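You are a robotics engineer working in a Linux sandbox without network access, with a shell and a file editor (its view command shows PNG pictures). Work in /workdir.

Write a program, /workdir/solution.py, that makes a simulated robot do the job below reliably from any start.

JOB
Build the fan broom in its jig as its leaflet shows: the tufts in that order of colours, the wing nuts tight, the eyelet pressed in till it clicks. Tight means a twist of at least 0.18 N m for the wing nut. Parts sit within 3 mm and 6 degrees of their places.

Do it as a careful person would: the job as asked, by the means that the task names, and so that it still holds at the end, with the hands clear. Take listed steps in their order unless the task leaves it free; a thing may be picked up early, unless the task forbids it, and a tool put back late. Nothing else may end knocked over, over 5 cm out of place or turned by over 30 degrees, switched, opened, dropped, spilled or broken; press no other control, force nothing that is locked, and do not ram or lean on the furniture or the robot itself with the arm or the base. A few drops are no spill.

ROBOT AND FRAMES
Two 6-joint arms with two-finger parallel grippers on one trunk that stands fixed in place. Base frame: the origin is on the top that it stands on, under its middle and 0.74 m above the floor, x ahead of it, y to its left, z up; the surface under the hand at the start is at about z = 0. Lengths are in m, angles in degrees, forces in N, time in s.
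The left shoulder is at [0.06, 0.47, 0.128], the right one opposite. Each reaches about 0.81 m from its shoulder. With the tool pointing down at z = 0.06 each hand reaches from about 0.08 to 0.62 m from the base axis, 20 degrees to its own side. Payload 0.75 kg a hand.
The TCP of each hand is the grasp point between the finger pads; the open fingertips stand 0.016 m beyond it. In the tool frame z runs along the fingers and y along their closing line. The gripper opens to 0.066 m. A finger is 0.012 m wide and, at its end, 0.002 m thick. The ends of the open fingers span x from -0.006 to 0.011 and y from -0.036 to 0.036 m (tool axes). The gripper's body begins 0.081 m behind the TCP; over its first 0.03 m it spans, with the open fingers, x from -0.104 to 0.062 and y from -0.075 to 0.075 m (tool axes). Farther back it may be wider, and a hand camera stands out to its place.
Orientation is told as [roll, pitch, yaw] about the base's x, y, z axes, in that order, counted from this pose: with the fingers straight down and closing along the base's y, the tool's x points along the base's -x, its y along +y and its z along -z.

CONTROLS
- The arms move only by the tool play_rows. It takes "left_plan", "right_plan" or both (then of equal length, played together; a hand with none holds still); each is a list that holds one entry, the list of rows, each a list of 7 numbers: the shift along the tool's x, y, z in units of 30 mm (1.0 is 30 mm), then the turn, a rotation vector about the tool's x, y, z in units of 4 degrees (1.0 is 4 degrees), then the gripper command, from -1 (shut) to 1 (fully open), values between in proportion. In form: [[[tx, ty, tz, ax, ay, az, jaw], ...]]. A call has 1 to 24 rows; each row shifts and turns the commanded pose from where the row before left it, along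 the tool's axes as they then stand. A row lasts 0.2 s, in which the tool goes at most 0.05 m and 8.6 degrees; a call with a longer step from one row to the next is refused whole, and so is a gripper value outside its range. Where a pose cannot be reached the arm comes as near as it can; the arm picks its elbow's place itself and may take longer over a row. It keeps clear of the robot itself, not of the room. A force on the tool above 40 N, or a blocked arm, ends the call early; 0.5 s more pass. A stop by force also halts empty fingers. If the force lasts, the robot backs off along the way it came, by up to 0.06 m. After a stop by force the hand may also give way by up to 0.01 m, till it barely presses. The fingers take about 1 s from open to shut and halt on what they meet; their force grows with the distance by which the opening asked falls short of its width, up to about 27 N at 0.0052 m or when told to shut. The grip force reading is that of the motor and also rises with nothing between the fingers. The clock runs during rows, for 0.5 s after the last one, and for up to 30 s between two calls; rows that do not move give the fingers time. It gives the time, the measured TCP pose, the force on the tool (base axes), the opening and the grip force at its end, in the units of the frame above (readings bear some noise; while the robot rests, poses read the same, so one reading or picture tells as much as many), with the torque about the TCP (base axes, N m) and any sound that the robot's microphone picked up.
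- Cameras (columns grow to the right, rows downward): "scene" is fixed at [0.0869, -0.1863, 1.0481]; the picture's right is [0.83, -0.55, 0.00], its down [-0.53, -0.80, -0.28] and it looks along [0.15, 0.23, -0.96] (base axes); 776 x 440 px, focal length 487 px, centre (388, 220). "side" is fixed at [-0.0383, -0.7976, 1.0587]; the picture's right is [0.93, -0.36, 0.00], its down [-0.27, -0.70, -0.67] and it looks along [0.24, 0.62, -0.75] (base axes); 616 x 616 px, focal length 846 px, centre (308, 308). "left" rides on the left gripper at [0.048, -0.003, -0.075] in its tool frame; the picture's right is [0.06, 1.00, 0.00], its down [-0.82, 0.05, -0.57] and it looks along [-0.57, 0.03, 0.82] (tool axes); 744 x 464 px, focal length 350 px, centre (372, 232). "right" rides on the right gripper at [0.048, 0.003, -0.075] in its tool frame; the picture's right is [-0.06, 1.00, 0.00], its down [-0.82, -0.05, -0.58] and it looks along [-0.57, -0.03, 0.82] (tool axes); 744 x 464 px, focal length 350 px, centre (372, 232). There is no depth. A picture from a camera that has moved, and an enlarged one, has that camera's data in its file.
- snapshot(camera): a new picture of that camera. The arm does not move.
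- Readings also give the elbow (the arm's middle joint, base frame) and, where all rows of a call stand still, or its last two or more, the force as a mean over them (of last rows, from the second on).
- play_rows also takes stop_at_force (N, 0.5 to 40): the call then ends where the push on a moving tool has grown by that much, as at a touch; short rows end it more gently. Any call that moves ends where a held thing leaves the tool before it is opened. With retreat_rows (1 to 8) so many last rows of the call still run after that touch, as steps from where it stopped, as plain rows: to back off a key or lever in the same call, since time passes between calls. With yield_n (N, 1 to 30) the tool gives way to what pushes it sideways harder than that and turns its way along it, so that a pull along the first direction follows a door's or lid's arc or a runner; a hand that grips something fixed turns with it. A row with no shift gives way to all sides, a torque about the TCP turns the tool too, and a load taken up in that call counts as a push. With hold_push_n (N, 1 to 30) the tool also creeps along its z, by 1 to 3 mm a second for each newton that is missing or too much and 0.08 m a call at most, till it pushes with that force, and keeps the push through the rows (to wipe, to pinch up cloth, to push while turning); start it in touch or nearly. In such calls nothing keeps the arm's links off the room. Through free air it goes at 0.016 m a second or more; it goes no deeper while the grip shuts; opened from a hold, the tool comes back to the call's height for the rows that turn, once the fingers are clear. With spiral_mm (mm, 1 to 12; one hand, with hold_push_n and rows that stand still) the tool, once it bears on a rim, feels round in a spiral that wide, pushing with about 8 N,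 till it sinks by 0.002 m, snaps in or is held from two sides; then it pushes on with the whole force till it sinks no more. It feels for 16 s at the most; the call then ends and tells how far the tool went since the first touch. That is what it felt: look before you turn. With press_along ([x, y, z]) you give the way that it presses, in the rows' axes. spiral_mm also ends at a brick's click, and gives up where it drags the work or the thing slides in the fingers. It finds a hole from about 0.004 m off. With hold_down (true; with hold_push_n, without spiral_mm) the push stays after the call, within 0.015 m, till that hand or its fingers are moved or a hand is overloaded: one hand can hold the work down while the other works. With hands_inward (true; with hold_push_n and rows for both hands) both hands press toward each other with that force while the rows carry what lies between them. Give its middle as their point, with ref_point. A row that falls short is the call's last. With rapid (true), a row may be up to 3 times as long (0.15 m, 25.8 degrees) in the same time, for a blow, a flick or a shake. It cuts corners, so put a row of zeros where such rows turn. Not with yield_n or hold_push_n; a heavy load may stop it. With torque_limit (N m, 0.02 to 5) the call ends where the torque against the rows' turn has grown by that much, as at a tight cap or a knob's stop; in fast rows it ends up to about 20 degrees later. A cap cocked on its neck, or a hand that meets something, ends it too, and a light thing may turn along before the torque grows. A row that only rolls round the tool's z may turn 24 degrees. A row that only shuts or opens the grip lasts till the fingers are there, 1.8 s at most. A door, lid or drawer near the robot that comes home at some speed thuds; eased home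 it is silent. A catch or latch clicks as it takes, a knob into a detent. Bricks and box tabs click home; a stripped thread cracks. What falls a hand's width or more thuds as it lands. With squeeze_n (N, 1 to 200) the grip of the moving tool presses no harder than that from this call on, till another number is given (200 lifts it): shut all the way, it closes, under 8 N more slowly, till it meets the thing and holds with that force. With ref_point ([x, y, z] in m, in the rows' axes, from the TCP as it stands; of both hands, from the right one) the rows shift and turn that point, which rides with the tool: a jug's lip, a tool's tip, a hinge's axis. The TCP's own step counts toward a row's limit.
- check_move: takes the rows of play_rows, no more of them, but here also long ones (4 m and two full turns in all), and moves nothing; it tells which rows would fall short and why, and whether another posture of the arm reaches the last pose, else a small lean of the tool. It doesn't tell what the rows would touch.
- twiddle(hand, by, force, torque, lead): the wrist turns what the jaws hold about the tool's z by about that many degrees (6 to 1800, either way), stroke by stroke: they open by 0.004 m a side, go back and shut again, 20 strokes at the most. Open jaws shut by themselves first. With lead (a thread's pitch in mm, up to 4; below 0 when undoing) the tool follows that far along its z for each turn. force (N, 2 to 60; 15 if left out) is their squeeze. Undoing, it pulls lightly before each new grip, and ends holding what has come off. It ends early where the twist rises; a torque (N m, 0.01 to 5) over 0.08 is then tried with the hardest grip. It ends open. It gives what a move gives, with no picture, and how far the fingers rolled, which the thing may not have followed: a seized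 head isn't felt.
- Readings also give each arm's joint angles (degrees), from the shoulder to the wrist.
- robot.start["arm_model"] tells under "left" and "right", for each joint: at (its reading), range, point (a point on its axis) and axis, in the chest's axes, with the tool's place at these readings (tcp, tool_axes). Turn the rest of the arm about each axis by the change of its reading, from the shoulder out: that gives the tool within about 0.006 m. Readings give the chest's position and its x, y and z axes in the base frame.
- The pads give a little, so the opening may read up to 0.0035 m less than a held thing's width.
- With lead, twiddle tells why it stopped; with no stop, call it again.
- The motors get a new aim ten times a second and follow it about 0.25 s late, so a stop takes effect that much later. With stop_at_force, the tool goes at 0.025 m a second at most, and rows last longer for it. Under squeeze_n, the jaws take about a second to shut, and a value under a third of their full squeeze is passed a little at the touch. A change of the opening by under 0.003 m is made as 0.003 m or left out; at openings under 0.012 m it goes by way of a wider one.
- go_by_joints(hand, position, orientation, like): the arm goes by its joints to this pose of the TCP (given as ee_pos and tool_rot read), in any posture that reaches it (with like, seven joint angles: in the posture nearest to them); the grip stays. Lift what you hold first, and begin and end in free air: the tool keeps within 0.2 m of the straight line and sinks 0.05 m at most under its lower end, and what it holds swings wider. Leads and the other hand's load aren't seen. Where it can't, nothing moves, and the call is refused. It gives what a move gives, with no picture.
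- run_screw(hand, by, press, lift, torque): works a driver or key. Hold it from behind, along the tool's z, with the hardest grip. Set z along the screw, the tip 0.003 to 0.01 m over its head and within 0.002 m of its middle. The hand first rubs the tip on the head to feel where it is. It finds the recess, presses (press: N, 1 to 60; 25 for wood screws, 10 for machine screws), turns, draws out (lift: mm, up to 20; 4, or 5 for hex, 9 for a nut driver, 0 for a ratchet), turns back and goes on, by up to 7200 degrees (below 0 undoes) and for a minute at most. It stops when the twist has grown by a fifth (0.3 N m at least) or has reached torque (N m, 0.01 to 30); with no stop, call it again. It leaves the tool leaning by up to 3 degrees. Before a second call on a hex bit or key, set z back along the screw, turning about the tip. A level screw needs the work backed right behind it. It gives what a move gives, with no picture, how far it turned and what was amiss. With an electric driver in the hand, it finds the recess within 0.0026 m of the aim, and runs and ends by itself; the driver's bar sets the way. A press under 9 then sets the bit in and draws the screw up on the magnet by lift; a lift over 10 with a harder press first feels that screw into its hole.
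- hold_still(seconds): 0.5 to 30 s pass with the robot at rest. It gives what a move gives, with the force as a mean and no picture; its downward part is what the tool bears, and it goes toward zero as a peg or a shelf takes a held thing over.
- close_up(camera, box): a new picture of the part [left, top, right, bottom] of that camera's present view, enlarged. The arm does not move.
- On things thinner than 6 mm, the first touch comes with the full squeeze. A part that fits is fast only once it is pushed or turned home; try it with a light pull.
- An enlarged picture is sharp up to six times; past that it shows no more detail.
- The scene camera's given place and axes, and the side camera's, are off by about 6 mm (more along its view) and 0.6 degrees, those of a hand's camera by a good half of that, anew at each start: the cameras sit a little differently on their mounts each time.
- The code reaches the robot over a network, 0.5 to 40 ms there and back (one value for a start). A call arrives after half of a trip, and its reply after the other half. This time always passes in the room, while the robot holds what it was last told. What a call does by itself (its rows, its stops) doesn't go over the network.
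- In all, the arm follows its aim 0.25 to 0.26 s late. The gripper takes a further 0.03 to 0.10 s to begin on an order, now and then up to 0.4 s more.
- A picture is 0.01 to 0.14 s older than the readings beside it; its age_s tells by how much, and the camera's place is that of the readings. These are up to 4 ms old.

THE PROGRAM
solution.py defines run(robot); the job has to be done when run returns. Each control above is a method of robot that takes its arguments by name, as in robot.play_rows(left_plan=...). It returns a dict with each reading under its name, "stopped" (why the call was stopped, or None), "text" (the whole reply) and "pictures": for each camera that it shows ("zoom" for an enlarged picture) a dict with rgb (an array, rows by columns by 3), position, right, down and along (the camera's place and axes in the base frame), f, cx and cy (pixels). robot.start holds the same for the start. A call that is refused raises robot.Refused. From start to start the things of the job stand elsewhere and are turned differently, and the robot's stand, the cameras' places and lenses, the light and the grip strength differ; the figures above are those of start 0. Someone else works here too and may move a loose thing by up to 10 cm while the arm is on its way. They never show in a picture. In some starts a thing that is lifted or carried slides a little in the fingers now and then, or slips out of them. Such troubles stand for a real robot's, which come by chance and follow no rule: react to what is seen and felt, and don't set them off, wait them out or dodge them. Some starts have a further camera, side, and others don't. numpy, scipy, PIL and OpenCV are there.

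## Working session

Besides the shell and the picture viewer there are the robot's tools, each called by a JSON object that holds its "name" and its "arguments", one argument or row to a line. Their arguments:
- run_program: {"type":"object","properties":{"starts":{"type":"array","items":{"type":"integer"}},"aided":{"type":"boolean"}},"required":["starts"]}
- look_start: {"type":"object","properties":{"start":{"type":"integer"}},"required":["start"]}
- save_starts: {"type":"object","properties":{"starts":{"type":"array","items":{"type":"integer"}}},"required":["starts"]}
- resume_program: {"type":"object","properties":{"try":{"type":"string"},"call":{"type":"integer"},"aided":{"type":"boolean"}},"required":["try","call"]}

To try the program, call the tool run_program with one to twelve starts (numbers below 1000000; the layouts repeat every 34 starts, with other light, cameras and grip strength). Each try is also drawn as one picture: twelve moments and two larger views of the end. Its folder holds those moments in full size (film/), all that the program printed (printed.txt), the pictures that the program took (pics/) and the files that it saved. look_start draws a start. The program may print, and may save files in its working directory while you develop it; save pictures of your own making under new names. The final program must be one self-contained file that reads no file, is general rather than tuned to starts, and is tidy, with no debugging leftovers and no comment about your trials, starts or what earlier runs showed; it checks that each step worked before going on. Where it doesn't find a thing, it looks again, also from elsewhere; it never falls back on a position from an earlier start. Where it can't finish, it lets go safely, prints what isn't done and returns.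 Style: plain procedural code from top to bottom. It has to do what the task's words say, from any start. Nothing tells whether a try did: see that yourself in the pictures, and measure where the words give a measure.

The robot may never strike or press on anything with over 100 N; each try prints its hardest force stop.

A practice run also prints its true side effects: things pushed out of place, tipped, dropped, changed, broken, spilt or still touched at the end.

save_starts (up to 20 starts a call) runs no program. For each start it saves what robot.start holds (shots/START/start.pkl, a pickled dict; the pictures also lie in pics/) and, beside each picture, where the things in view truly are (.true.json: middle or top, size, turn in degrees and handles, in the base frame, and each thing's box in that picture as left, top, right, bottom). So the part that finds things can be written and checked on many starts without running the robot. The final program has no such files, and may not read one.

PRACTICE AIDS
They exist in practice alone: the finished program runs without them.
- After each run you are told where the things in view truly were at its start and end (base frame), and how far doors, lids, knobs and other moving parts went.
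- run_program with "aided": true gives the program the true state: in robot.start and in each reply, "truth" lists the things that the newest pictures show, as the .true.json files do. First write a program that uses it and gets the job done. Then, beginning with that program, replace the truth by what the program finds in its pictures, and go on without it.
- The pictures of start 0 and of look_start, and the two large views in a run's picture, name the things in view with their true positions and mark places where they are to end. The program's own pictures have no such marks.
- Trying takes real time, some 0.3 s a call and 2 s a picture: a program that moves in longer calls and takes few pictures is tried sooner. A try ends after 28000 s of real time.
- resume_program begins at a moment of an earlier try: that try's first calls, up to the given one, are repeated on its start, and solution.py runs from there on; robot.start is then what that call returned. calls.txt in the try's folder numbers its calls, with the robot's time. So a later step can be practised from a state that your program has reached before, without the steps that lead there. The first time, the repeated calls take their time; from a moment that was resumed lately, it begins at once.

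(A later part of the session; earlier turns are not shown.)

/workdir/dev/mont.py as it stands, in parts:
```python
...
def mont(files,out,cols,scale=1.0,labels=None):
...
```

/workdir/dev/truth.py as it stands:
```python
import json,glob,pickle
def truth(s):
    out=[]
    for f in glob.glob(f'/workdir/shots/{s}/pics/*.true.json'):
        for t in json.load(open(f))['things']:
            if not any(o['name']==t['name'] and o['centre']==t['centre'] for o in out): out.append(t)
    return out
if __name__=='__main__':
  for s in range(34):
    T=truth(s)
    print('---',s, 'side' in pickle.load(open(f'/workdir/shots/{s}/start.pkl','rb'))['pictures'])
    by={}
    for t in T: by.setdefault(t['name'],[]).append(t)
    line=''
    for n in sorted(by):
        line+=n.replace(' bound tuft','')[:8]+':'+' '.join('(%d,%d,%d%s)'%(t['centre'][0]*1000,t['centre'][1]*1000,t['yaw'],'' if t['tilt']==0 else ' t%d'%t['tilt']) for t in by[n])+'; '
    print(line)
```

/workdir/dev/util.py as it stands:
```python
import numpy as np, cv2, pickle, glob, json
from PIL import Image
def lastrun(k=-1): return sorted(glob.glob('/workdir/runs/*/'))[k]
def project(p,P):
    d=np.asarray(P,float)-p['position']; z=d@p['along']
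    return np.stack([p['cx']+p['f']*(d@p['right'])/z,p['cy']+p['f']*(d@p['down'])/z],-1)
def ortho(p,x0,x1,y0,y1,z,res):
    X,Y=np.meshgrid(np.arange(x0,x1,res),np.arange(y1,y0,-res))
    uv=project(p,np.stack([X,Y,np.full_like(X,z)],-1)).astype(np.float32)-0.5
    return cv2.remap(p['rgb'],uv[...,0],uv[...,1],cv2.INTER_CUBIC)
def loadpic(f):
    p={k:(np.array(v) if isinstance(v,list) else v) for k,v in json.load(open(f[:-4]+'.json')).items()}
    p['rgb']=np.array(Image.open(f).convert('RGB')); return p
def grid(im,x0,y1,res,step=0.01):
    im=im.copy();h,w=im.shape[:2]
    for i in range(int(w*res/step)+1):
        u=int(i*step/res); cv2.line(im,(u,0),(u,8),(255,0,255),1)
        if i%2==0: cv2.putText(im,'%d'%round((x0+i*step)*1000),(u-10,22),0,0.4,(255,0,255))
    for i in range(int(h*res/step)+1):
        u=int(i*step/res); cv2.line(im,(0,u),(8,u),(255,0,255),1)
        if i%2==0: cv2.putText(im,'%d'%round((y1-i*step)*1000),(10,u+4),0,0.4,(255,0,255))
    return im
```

View /workdir/start0/pics/000_scene.png

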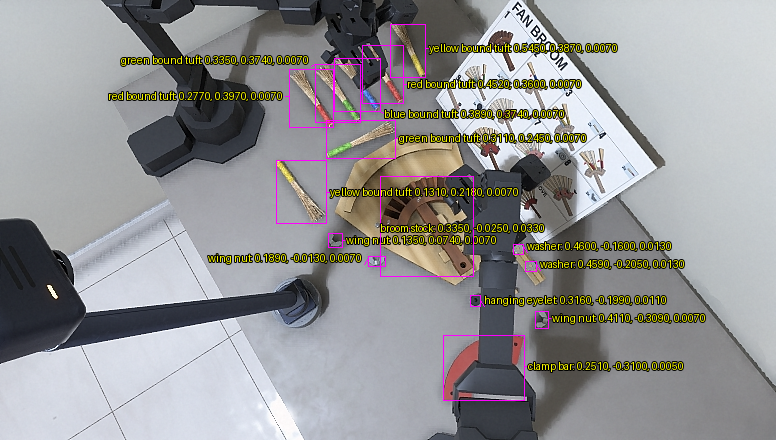

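View /workdir/start0/pics/000_side.png

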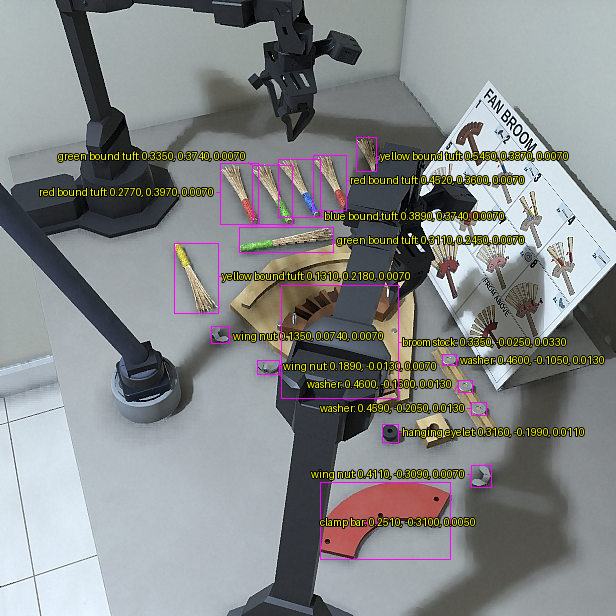

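```bash
cd /workdir; cat > /tmp/v.py <<'E'
import sys; sys.path.insert(0,'/workdir/dev')
from util import *; from mont import mont
L=pickle.load(open('/workdir/runs/007_start2/log.pkl','rb'))
print([(i,l['tag']) for i,l in enumerate(L)])
idx=[26,27,28,29,30,31,32,33,34,35,36,37]
mont([L[i]['pic']['rgb'] for i in idx],'/workdir/viz/a.png',3,0.8,[str(i)+L[i]['tag'] for i in idx])
E
python3 /tmp/v.py; python3 dev/truth.py | cut -c1-700 | head -80
```

```text
[(0, 'v'), (1, 'v'), (2, 'v'), (3, 'v'), (4, 'v'), (5, 's'), (6, 's'), (7, 's'), (8, 's'), (9, 's'), (10, 's'), (11, 'v'), (12, 'v'), (13, 'v'), (14, 'v'), (15, 'v'), (16, 's'), (17, 's'), (18, 's'), (19, 's'), (20, 's'), (21, 's'), (22, 'v'), (23, 'v'), (24, 'v'), (25, 'v'), (26, 'nut'), (27, 'nutz'), (28, 'nut'), (29, 'nutz'), (30, 'nut'), (31, 'nutz'), (32, 'nut'), (33, 'nutz'), (34, 'nut'), (35, 'nutz'), (36, 'nut'), (37, 'nutz'), (38, 'eye'), (39, 'eyez'), (40, 'eye'), (41, 'eyez'), (42, 'wash'), (43, 'washz'), (44, 'wash'), (45, 'washz'), (46, 'clamp'), (47, 'clamp'), (48, 'clamp'), (49, 'v'), (50, 'v'), (51, 'v'), (52, 'v'), (53, 'v'), (54, 's'), (55, 's'), (56, 's'), (57, 's'), (58, 's'), (59, 's'), (60, 'v'), (61, 'v'), (62, 'v'), (63, 'v'), (64, 'v'), (65, 's'), (66, 's'), (67, 's'), (68, 's'), (69, 's'), (70, 's'), (71, 'v'), (72, 'v'), (73, 'v'), (74, 'v')]
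--- 0 True
blue:(389,374,-90); broom st:(335,-25,-90); clamp ba:(251,-310,-88); green:(311,245,174) (335,374,-90); hanging :(316,-199,12); red:(452,360,-94) (277,397,-91); washer:(460,-105,-90) (460,-160,-90) (459,-205,-94); wing nut:(135,74,103 t90) (411,-309,-142 t90) (189,-13,151 t90); yellow:(131,218,93) (545,387,-101); 
--- 1 True
blue:(389,374,-90); broom st:(335,-25,-90); clamp ba:(331,-403,-138); green:(145,-19,112) (250,317,-90); hanging :(558,-198,-141); red:(442,343,-90) (152,232,120); washer:(460,-105,-90) (460,-160,-90) (461,-199,-88); wing nut:(170,-174,-84 t90) (345,-171,-161 t90) (34,-109,-168 t90); yellow:(48,223,96) (557,451,-139); 
--- 2 True
blue:(433,265,-90); broom st:(385,-75,-90); clamp ba:(273,-304,-78); green:(165,-12,71) (302,213,-22); hanging :(435,-304,136); red:(493,324,-90) (246,441,-149); washer:(510,-155,-90) (510,-210,-90) (510,-265,-90); wing nut:(125,-240,68 t90) (547,-71,90 t90) (127,-144,-175 t90); yellow:(97,236,90) (625,323,162); 
--- 3 True
blue:(325,134,12); broom st:(335,-125,-90); clamp ba:(341,-495,106); green:(281,274,-90) (207,293,-97); hanging :(240,-314,-49); red:(399,271,-97) (107,233,-78); washer:(460,-205,-90) (462,-264,-94) (460,-315,-90); wing nut:(419,-380,-62 t90) (165,-124,-119 t90) (14,-256,100 t90); yellow:(93,-85,86) (576,371,-90); 
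--- 4 True
blue:(483,357,-100); broom st:(385,-75,-90); clamp ba:(262,-319,-92); green:(313,348,-97) (387,363,-89); hanging :(139,-216,15); red:(454,183,-8) (222,214,-6); washer:(510,-155,-90) (512,-221,-91) (510,-265,-90); wing nut:(95,52,-45 t90) (135,-56,-169 t90) (244,-199,-124 t90); yellow:(147,327,-150) (584,402,-96); 
--- 5 True
blue:(440,339,-91); broom st:(385,-75,-90); clamp ba:(253,-266,-5); green:(26,164,-56) (344,351,-97); hanging :(497,-331,0); red:(493,324,-90) (181,6,78); washer:(510,-155,-90) (510,-210,-90) (512,-253,-93); wing nut:(369,-273,65 t90) (141,-198,88 t90) (566,-297,50 t90); yellow:(221,356,-106) (566,363,-95); 
--- 6 True
blue:(439,324,-90); broom st:(385,-75,-90); clamp ba:(361,-425,-141); green:(357,245,-70) (94,118,-12); hanging :(354,-240,-128); red:(504,261,98) (139,-59,135); washer:(510,-155,-90) (510,-210,-90) (510,-265,-90); wing nut:(275,-278,-54 t90) (248,125,140 t90) (150,-321,160 t90); yellow:(191,349,-107) (637,382,-44); 
--- 7 True
blue:(331,171,-6); broom st:(385,-75,-90); clamp ba:(350,-363,5); green:(177,45,48) (390,305,-89); hanging :(560,-291,-120); red:(462,324,-96) (308,350,-74); washer:(510,-155,-90) (510,-210,-90) (510,-265,-90); wing nut:(481,-367,-13 t90) (247,-337,-149 t90) (217,-155,-168 t90); yellow:(98,296,-40) (645,307,-99); 
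--- 8 True
blue:(361,325,-74); broom st:(335,-125,-90); clamp ba:(288,-450,-50); green:(135,81,62) (259,251,-106); hanging :(139,-126,72); red:(443,274,-90) (413,140,-5); washer:(460,-205,-90) (460,-260,-90) (463,-309,-89); wing nut:(61,-111,177 t90) (189,-95,-177 t90) (194,-227,-87 t90); yellow:(150,321,90) (566,254,-94); 
--- 9 True
blue:(451,181,171); broom st:(385,-75,-90); clamp ba:(294,-402,103); green:(331,324,-90) (390,335,-87); hanging :(547,-343,-95); red:(456,351,-83) (257,291,-79); washer:(510,-155,-90) (510,-221,-93) (510,-265,-90); wing nut:(206,95,-146 t90) (222,-222,133 t90) (395,-262,71 t90); yellow:(150,217,119) (614,366,-135); 
--- 10 True
blue:(437,296,-89); broom st:(385,-75,-90); clamp ba:(248,-391,89); green:(307,355,-106) (186,180,-39); hanging :(230,-206,79); red:(509,325,-94) (209,395,-98); washer:(512,-168,-86) (513,-225,-89) (512,-264,-86); wing nut:(245,-55,-178 t90) (459,-393,-166 t90) (573,-288,16 t90); yellow:(136,-41,58) (606,321,-118); 
--- 11 True
blue:(57,175,54); broom st:(335,-125,-90); clamp ba:(271,-377,177); green:(284,243,-90) (187,-144,93); hanging :(401,-428,-120); red:(392,189,132) (226,267,-89); washer:(460,-205,-90) (463,-249,-93) (462,-300,-94); wing nut:(209,89,138 t90) (366,-279,173 t90) (120,-267,-101 t90); yellow:(171,286,-92) (578,338,6); 
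--- 12 True
blue:(453,305,-94); broom st:(385,-75,-90); clamp ba:(381,-451,55); green:(234,309,3) (384,319,-97); hanging :(229,-102,-135); red:(529,368,-95) (205,135,-170); washer:(510,-155,-90) (512,-205,-90) (512,-244,-86); wing nut:(173,-63,-141 t90) (300,-300,165 t90) (198,5,-49 t90); yellow:(245,475,157) (634,262,-112); 
--- 13 True
blue:(390,307,-91); broom st:(335,-125,-90); clamp ba:(431,-413,83); green:(255,308,-100) (326,289,-91); hanging :(162,-349,109); red:(458,268,-93) (111,-45,109); washer:(463,-203,-89) (460,-260,-90) (458,-299,-87); wing nut:(276,152,-154 t90) (284,-278,-99 t90) (193,-165,71 t90); yellow:(158,242,-95) (623,316,-139); 
--- 14 True
blue:(620,399,-84); clamp ba:(67,-153,-63); green:(281,324,-90) (340,305,-89); hanging :(534,-295,-178); red:(418,304,-76) (148,318,-100); top flan:(325,-690,-90); washer:(460,-155,-90) (462,-194,-87) (461,-249,-84); wing nut:(341,-227,136 t90) (150,29,-130 t90) (293,-466,92 t90); yellow:(23,142,-61) (376,171,-178); 
--- 15 True
blue:(470,246,-111); broom st:(385,-75,-90); clamp ba:(161,-115,-100); green:(331,324,-90) (385,324,-90); hanging :(473,-359,6); red:(214,131,76) (260,331,-88); washer:(514,-156,-90) (512,-207,-89) (510,-265,-90); wing nut:(179,-12,64 t90) (167,-309,-94 t90) (517,-84,114 t90); yellow:(143,323,-136) (567,369,-88); 
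--- 16 True
blue:(439,324,-90); broom st:(385,-75,-90); clamp ba:(397,-457,124); green:(357,376,-106) (621,301,-172); hanging :(196,-312,141); red:(263,157,5) (145,19,93); washer:(510,-155,-90) (510,-210,-90) (510,-265,-90); wing nut:(250,-242,133 t90) (223,-113,-64 t90) (326,-290,23 t90); yellow:(267,323,-101) (614,392,-171); 
--- 17 True
blue:(439,274,-90); broom st:(385,-125,-90); clamp ba:(312,-466,-86); green:(412,130,161) (341,276,-121); hanging :(434,-382,-109); red:(500,275,-91) (177,225,-6); washer:(510,-205,-90) (510,-250,-89) (510,-315,-90); wing nut:(108,32,5 t90) (115,-236,36 t90) (271,-312,-31 t90); yellow:(194,-142,88) (623,274,-21); 
--- 18 True
blue:(403,277,-72); broom st:(335,-75,-90); clamp ba:(276,-407,-98); green:(308,359,-84) (226,160,-1); hanging :(484,-40,-66); red:(495,486,30) (205,317,-80); washer:(462,-157,-93) (460,-217,-90) (460,-265,-90); wing nut:(142,-193,-163 t90) (137,-18,-67 t90) (304,-308,61 t90); yellow:(31,212,-160) (590,301,15); 
--- 19 True
blue:(389,374,-90); clamp ba:(123,-289,14); green:(259,401,-94) (323,414,-90); hanging :(303,-190,6); red:(481,352,-67) (218,227,21); top flan:(325,-640,-90); washer:(460,-105,-90) (460,-160,-90) (460,-215,-90); wing nut:(175,50,89 t90) (181,-96,-60 t90) (223,-223,110 t90); yellow:(4,236,62) (623,323,-123); 
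--- 20 True
blue:(357,307,-87); broom st:(335,-125,-90); clamp ba:(360,-477,-6); green:(59,277,90) (298,144,178); hanging :(115,-164,-121); red:(443,274,-90) (273,267,72); washer:(460,-205,-90) (460,-260,-90) (460,-315,-90); wing nut:(92,59,-136 t90) (267,-339,-39 t90) (61,-68,-39 t90); yellow:(129,216,-93) (535,285,-98); 
--- 21 True
blue:(153,17,-75); broom st:(385,-125,-90); clamp ba:(302,-417,128); green:(387,137,178) (382,298,-86); hanging :(241,-117,97); red:(474,281,-90) (296,259,-87); washer:(510,-205,-90) (510,-260,-90) (510,-315,-90); wing nut:(468,-325,72 t90) (544,-109,10 t90) (229,-268,-35 t90); yellow:(170,279,-69) (562,259,-85); 
--- 22 True
blue:(404,399,-92); broom st:(385,-75,-90); clamp ba:(296,-413,-94); green:(333,318,-92) (319,182,-177); hanging :(167,-18,-90); red:(477,441,95) (272,359,-93); washer:(510,-155,-90) (511,-216,-87) (513,-261,-91); wing nut:(193,-206,-78 t90) (109,-74,159 t90) (455,-336,-169 t90); yellow:(124,153,-142) (614,351,50); 
--- 23 True
blue:(403,290,-90); broom st:(335,-125,-90); clamp ba:(571,-415,-57); green:(281,274,-90) (336,253,-88); hanging :(333,-411,-166); red:(518,293,127) (162,277,-103); washer:(460,-205,-90) (460,-260,-90) (460,-315,-90); wing nut:(278,-325,-93 t90) (149,-31,99 t90) (175,-118,83 t90); yellow:(-1,180,-156) (204,125,-5); 
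--- 24 True
blue:(455,352,-96); broom st:(385,-75,-90); clamp ba:(187,-311,-125); green:(252,372,-83) (358,334,-118); hanging :(545,49,-64); red:(457,180,-167) (122,56,91); washer:(510,-155,-90) (511,-206,-86) (510,-265,-90); wing nut:(191,-107,131 t90) (222,-40,-19 t90) (141,-167,72 t90); yellow:(85,315,-168) (606,357,-179); 
--- 25 True
blue:(438,348,-88); broom st:(385,-75,-90); clamp ba:(365,-422,-178); green:(340,337,-69) (127,104,117); hanging :(237,-40,-128); red:(505,323,-89) (347,193,-163); washer:(512,-162,-90) (510,-210,-90) (510,-265,-90); wing nut:(193,-285,-154 t90) (291,-222,-14 t90) (257,-272,-16 t90); yellow:(137,289,28) (633,378,-157); 
--- 26 True
blue:(439,333,-90); broom st:(385,-75,-90); clamp ba:(352,-369,92); green:(331,339,-88) (385,324,-90); hanging :(566,-228,135); red:(493,324,-90) (55,184,132); washer:(510,-155,-90) (510,-210,-90) (508,-262,-92); wing nut:(176,4,-103 t90) (86,-272,-43 t90) (533,-33,86 t90); yellow:(241,241,-90) (655,376,-58); 
--- 27 True
blue:(432,295,-97); broom st:(335,-125,-90); clamp ba:(508,-384,-14); green:(281,274,-90) (343,299,-86); hanging :(133,-197,-169); red:(373,117,-180) (183,92,22); washer:(461,-211,-95) (460,-260,-90) (460,-315,-90); wing nut:(249,-313,80 t90) (59,-231,132 t90) (158,5,119 t90); yellow:(137,251,-70) (560,337,116); 
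--- 28 True
blue:(178,131,-9); broom st:(335,-125,-90); clamp ba:(250,-352,22); green:(281,274,-90) (335,274,-90); hanging :(358,-417,85); red:(404,201,86) (168,299,-74); washer:(460,-205,-90) (459,-276,-88) (460,-315,-90); wing nut:(162,-67,-104 t90) (469,-133,60 t90) (41,-167,-31 t90); yellow:(34,149,96) (456,394,52); 
--- 29 True
blue:(502,340,-80); broom st:(385,25,-90); clamp ba:(439,-373,5); green:(331,424,-90) (418,392,-97); hanging :(139,-52,153); red:(511,531,-76) (186,356,-97); washer:(510,-55,-90) (508,-114,-94) (510,-165,-90); wing nut:(211,207,-143 t90) (285,-148,-4 t90) (76,-65,-86 t90); yellow:(45,220,113) (614,435,-80); 
--- 30 True
blue:(389,274,-90); broom st:(335,-125,-90); clamp ba:(417,-452,39); green:(234,296,-99) (329,299,-95); hanging :(150,-169,70); red:(446,222,-94) (304,141,6); washer:(461,-212,-95) (460,-260,-90) (460,-315,-90); wing nut:(165,-41,-51 t90) (179,-98,84 t90) (91,-211,86 t90); yellow:(93,195,141) (583,273,-27); 
--- 31 True
blue:(414,311,-84); broom st:(385,-75,-90); clamp ba:(387,-406,149); green:(340,349,-84) (277,196,3); hanging :(184,-122,46); red:(478,344,-89) (255,332,-73); washer:(510,-155,-90) (510,-210,-90) (508,-267,-88); wing nut:(526,-64,-11 t90) (195,-26,-160 t90) (308,-242,-147 t90); yellow:(100,185,-116) (601,344,66); 
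--- 32 True
blue:(430,193,-113); broom st:(335,-125,-90); clamp ba:(380,-499,-40); green:(227,383,-93) (301,320,-99); hanging :(185,-176,-64); red:(458,398,-87) (121,325,-119); washer:(460,-205,-90) (460,-260,-90) (460,-315,-90); wing nut:(380,-272,85 t90) (174,51,16 t90) (154,-284,165 t90); yellow:(110,-145,99) (240,125,6); 
--- 33 True
blue:(439,324,-90); broom st:(385,-75,-90); clamp ba:(466,-406,176); green:(322,370,-85) (385,324,-90); hanging :(569,-348,-73); red:(500,320,-88) (161,69,26); washer:(511,-166,-88) (507,-225,-91) (510,-265,-90); wing nut:(185,-86,-156 t90) (288,-328,23 t90) (331,-443,22 t90); yellow:(194,316,-144) (644,366,-124); 
```

View /workdir/viz/a.png

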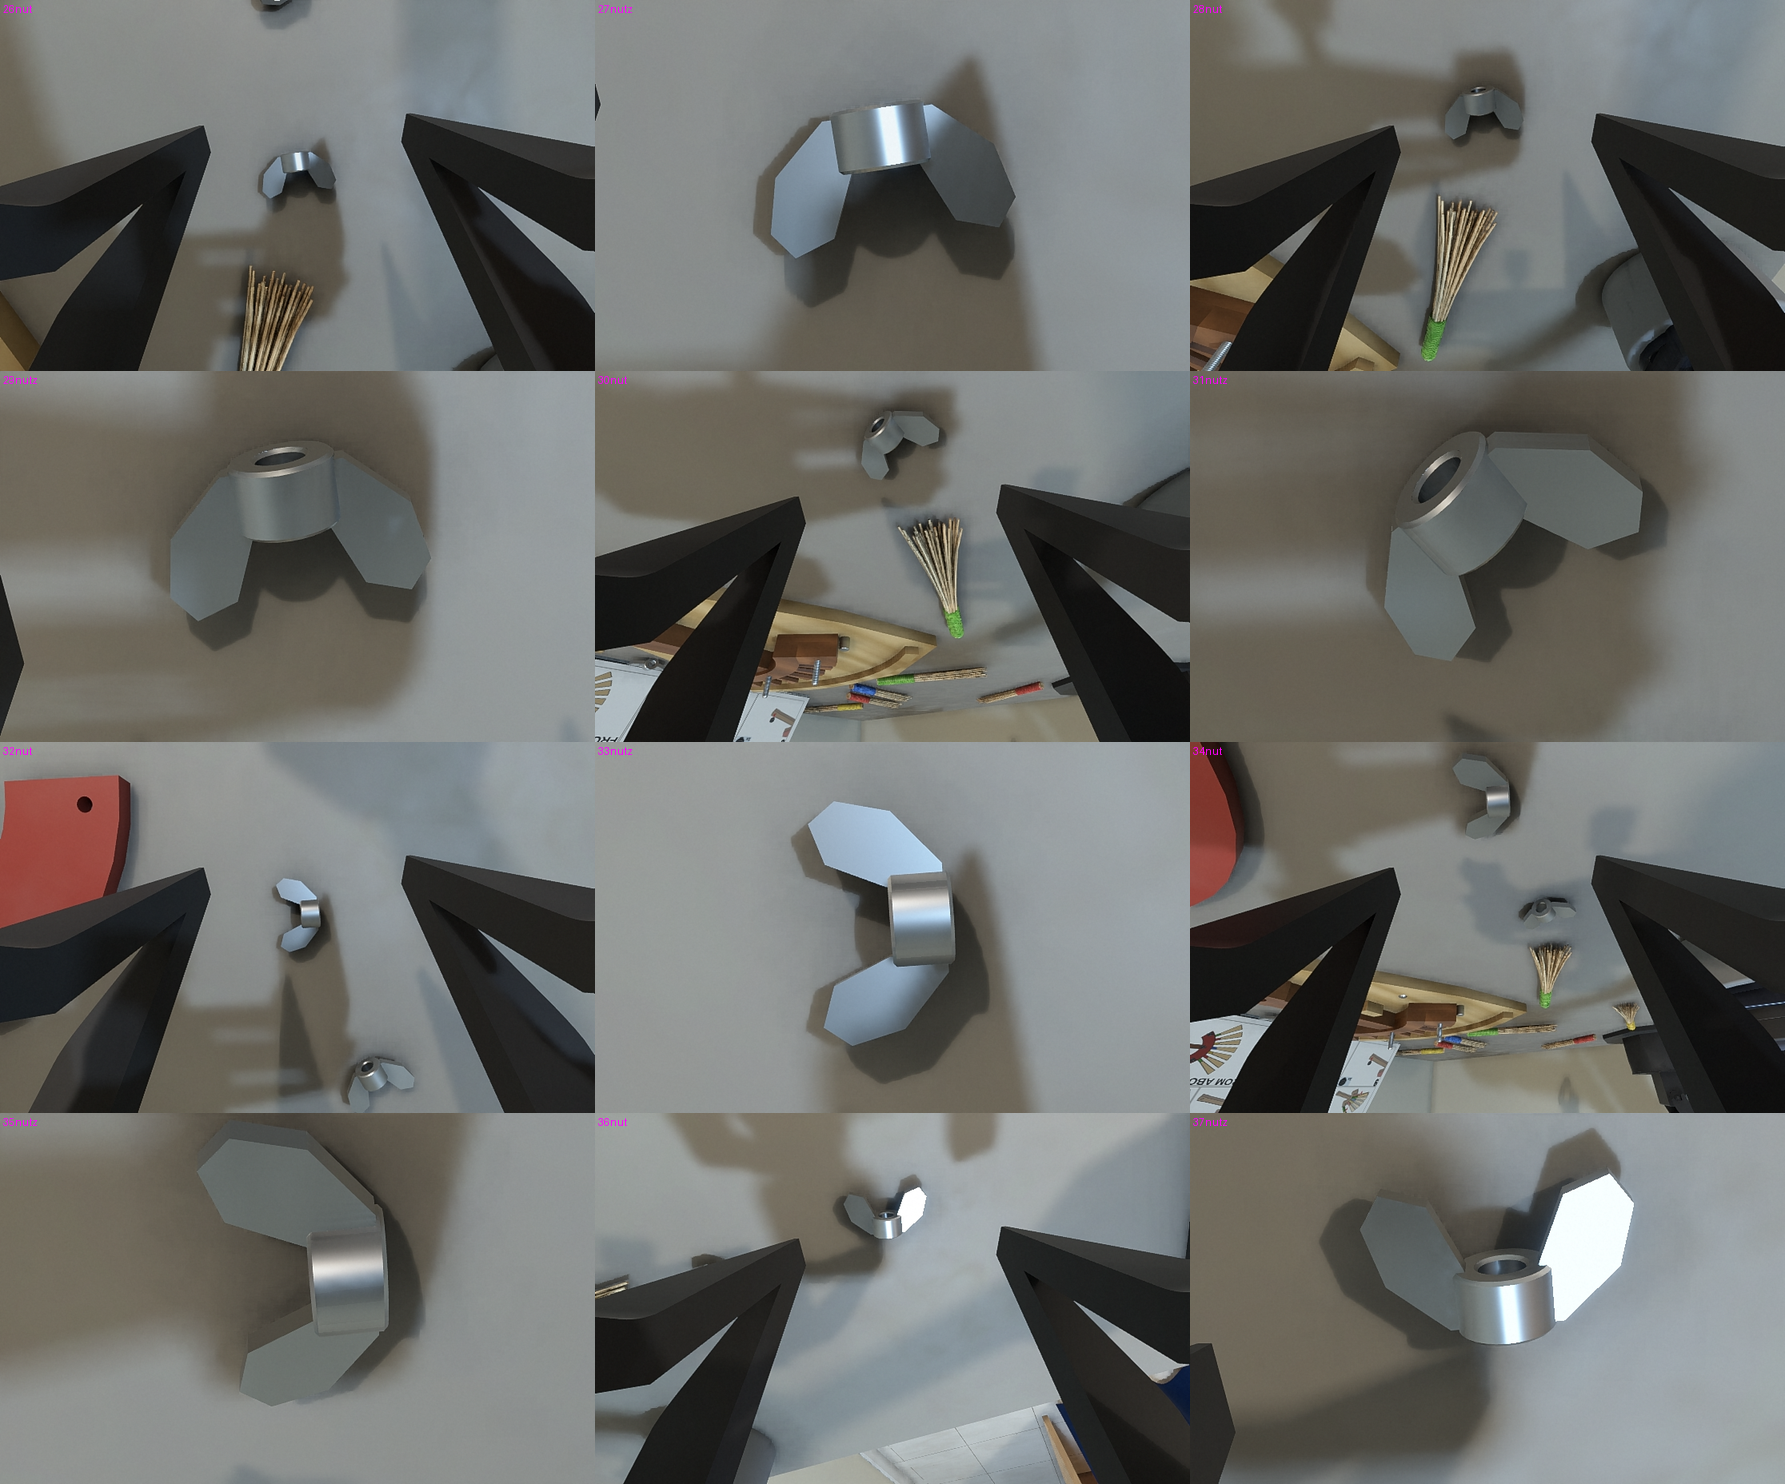

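```bash
cd /workdir; cat > /tmp/v.py <<'E'
import sys; sys.path.insert(0,'/workdir/dev')
from util import *; from mont import mont
L=pickle.load(open('/workdir/runs/007_start2/log.pkl','rb'))
idx=[38,39,40,41,42,43,44,45,46,47,48,0]
mont([L[i]['pic']['rgb'] for i in idx],'/workdir/viz/a.png',3,0.8,[str(i)+L[i]['tag'] for i in idx])
E
python3 /tmp/v.py; cat shots/2/pics/*scene*.true.json | head -c 2500; cat solution.py | tail -60
```

```text
{"time_s": 0.0, "things": [{"name": "green bound tuft", "centre": [0.165, -0.012, 0.007], "size": [0.167, 0.036, 0.014], "yaw": 71.0, "tilt": 0, "foot_top_z": [0.0, 0.014], "box": [343, 252, 392, 314]}, {"name": "red bound tuft", "centre": [0.493, 0.324, 0.007], "size": [0.167, 0.036, 0.014], "yaw": -90.0, "tilt": 0, "foot_top_z": [0.0, 0.014], "box": [305, 79, 361, 120]}, {"name": "yellow bound tuft", "centre": [0.097, 0.236, 0.007], "size": [0.167, 0.036, 0.014], "yaw": 90.0, "tilt": 0, "foot_top_z": [0.0, 0.014], "box": [236, 223, 297, 271]}, {"name": "blue bound tuft", "centre": [0.433, 0.265, 0.007], "size": [0.167, 0.036, 0.014], "yaw": -90.0, "tilt": 0, "foot_top_z": [0.0, 0.014], "box": [340, 129, 366, 150]}, {"name": "yellow bound tuft", "centre": [0.625, 0.323, 0.007], "size": [0.167, 0.036, 0.014], "yaw": 162.0, "tilt": 0, "foot_top_z": [0.0, 0.014], "box": [342, 40, 393, 77]}, {"name": "red bound tuft", "centre": [0.246, 0.441, 0.007], "size": [0.167, 0.036, 0.014], "yaw": -149.0, "tilt": 0, "foot_top_z": [0.0, 0.014], "box": [230, 134, 242, 182]}, {"name": "green bound tuft", "centre": [0.302, 0.213, 0.007], "size": [0.167, 0.036, 0.014], "yaw": -22.0, "tilt": 0, "foot_top_z": [0.0, 0.014], "box": [292, 164, 353, 207]}, {"name": "clamp bar", "centre": [0.273, -0.304, 0.005], "size": [0.086, 0.209, 0.009], "yaw": -78.0, "tilt":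 0, "foot_top_z": [0.0, 0.009], "box": [471, 295, 501, 360]}, {"name": "washer", "centre": [0.51, -0.155, 0.013], "size": [0.022, 0.022, 0.002], "yaw": -90.0, "tilt": 0, "foot_top_z": [0.012, 0.015]}, {"name": "washer", "centre": [0.51, -0.21, 0.013], "size": [0.022, 0.022, 0.002], "yaw": -90.0, "tilt": 0, "foot_top_z": [0.012, 0.015], "box": [510, 207, 518, 216]}, {"name": "washer", "centre": [0.51, -0.265, 0.013], "size": [0.022, 0.022, 0.002], "yaw": -90.0, "tilt": 0, "foot_top_z": [0.012, 0.015], "box": [528, 220, 537, 229]}, {"name": "wing nut", "centre": [0.125, -0.24, 0.007], "size": [0.036, 0.014, 0.02], "yaw": 68.0, "tilt": 90, "foot_top_z": [0.0, 0.014], "box": [429, 344, 442, 359]}, {"name": "wing nut", "centre": [0.547, -0.071, 0.007], "size": [0.036, 0.014, 0.02], "yaw": 90.0, "tilt": 90, "foot_top_z": [0.0, 0.014], "box": [467, 162, 481, 174]}, {"name": "wing nut", "centre": [0.127, -0.144, 0.007], "size": [0.036, 0.014, 0.02], "yaw": -175.0, "tilt": 90, "foot_top_z": [0.0, 0.014], "box": [394, 319, 406, 334]}, {"name": "hanging eyelet", "centre": [0.435, -0.304, 0.011], "size": [0.023, 0.023, 0.021], "yaw":from scipy.spatial.transform import Rotation as Rot
R0=np.diag([-1.,1,-1])
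SIGN={'right':1,'left':-1}
def Rz(a): c,s=np.cos(np.radians(a)),np.sin(np.radians(a)); return np.array([[c,-s,0],[s,c,0],[0,0,1]])
def Ry(a): c,s=np.cos(np.radians(a)),np.sin(np.radians(a)); return np.array([[c,0,s],[0,1,0],[-s,0,c]])
def Rx(a): c,s=np.cos(np.radians(a)),np.sin(np.radians(a)); return np.array([[1,0,0],[0,c,-s],[0,s,c]])
def shoulder(h): return np.array([0.06,-0.47*SIGN[h],0.128])
def fk(h,q):
    s=SIGN[h]; A=Rz(s*q[0]); B=A@Ry(q[1]+q[2])
    R=B@Rz(s*q[3])@Ry(q[4])@Rz(s*q[5])
    return shoulder(h)+A@Ry(q[1])@[0.06,0,0.3]+B[:,2]*0.3+R[:,2]*0.1997,R
def ik(h,p,R):
    s=SIGN[h]; w=p-R[:,2]*0.1997-shoulder(h); d=np.linalg.norm(w); L=np.hypot(.06,.3)
    if d>L+0.3: return None
    az=np.degrees(np.arctan2(w[1],w[0])); up=np.degrees(np.arctan2(np.hypot(w[0],w[1]),w[2]))
    q2=up-np.degrees(np.arccos((L*L+d*d-.09)/(2*L*d)))-np.degrees(np.arctan2(.06,.3))
    fore=up+np.degrees(np.arccos((.09+d*d-L*L)/(.6*d)))
    M=(Rz(az)@Ry(fore)).T@R
    return np.array([s*az,q2,fore-q2,s*np.degrees(np.arctan2(M[1,2],M[0,2])),np.degrees(np.arccos(np.clip(M[2,2],-1,1))),s*np.degrees(np.arctan2(M[2,1],-M[2,0]))])
def jac(h,q):
    p,R=fk(h,q); J=np.zeros((6,6))
    for j in range(6):
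        q2=np.array(q,float); q2[j]+=1e-4; p2,R2=fk(h,q2)
        J[:,j]=np.r_[p2-p,Rot.from_matrix(R2@R.T).as_rotvec()]/np.radians(1e-4)
    return J
np.set_printoptions(precision=2,suppress=True,linewidth=220)
def play(robot,h,qs):
    rows=[]
    for q in qs:
        rows+=rows_to(*CMD[h],*fk(h,q),1,0.049,8.5); CMD[h]=fk(h,q)
    return robot.play_rows(**{h+'_plan':[rows[:24]]})
def rq(r,h): return ik(h,*pose(r,h))
def run(robot):
    h='right'; p0=np.array([0.35,-0.05,0.12])
    r=robot.go_by_joints(hand=h,position=list(p0),orientation=[0,0,0]); CMD[h]=(p0,R0)
    q0=ik(h,p0,R0); rng=np.random.default_rng(1); D=[]
    def step(c,tag):
        nonlocal r
        q=rq(r,h); c0=ik(h,*CMD[h]); r=play(robot,h,[c]); D.append((tag,q,c0,c,rq(r,h),pose(r,h)[0],r['right_contact_force'],r['right_ft_torque']))
    for mode,gain in (('A',1.0),('B',0.7)):
      mid=np.array([0,-1.0,-.55,0,0,0]); half=np.array([.12,.7,.35,.15,.2,.25])
      dead=np.array([.025,.03,.08,.1,.1,.3])
      for k in range(10):
        pt=p0+rng.normal(0,.006,3); qt=ik(h,pt,R0); errs=[]
        for it in range(12):
            q=rq(r,h); d=qt-q
            if mode=='B' and it>0:
                J=jac(h,q)[:3]*np.pi/180; W=np.array([1,1,1.5,.5,.5,0])
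                d=W*np.linalg.pinv(J*W)@np.eye(3)@(pt-pose(r,h)[0]) if False else W*(np.linalg.pinv(J*W)@(pt-pose(r,h)[0]))
            c=q+d+mid+half*np.clip(d/dead,-1,1)*(np.abs(d)>dead/2)
            step(c,mode); e=(pose(r,h)[0]-pt)*1000; errs.append(np.linalg.norm(e[:2]))
        print(mode,np.array(errs),'%.1f'%e[2])
    for name,per,amp in (('dither1',1,1.0),('dither2',2,.8)):
        E=[]
        for k in range(8):
            qt=q0+rng.normal(0,.1,6); b=np.array([.4,1.2,-1.0,.6,.8,.8])*amp; n=20//per
            r=play(robot,h,[qt+b*(1-i/n)*(-1)**i for i in range(n) for _ in range(per)]+[qt])
            E.append(np.r_[(pose(r,h)[0]-fk(h,qt)[0])*1000,rq(r,h)-qt])
        print(name,np.mean(E,0),np.std(E,0))
    pickle.dump(D,open('d.pkl','wb'))
```

View /workdir/viz/a.png

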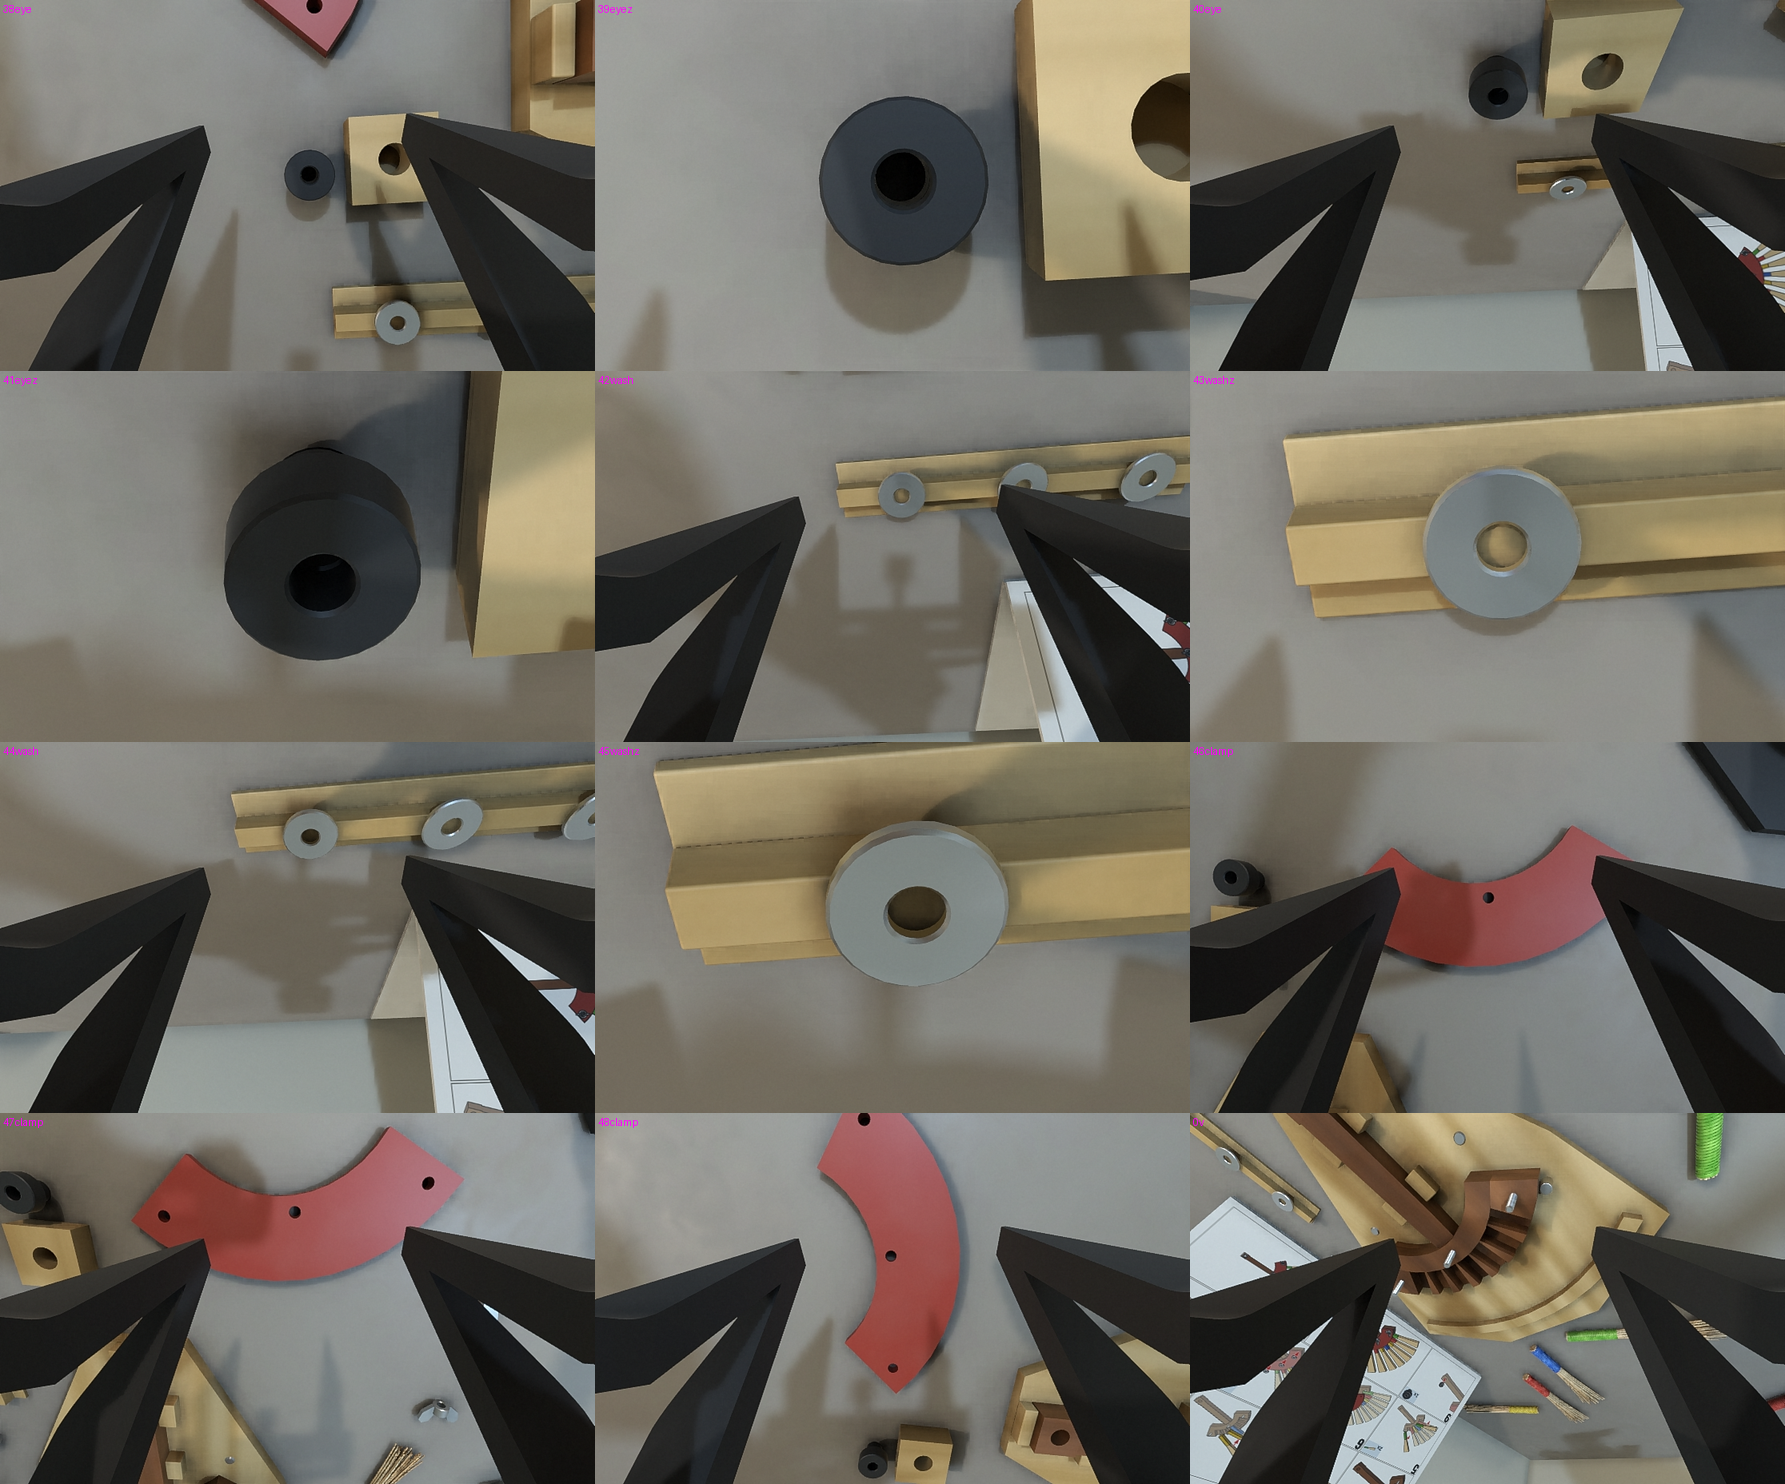

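```bash
cd /workdir; cat > /tmp/v.py <<'E'
import sys; sys.path.insert(0,'/workdir/dev')
from util import *; from mont import mont
from truth import truth
ims=[];lab=[]
for s in range(0,34):
    st=pickle.load(open(f'shots/{s}/start.pkl','rb'))
    ims.append(st['pictures']['side']['rgb']); lab.append(str(s))
mont(ims[:20],'/workdir/viz/a.png',5,0.62,lab[:20])
E
python3 /tmp/v.py
```

```text
(no output)
```

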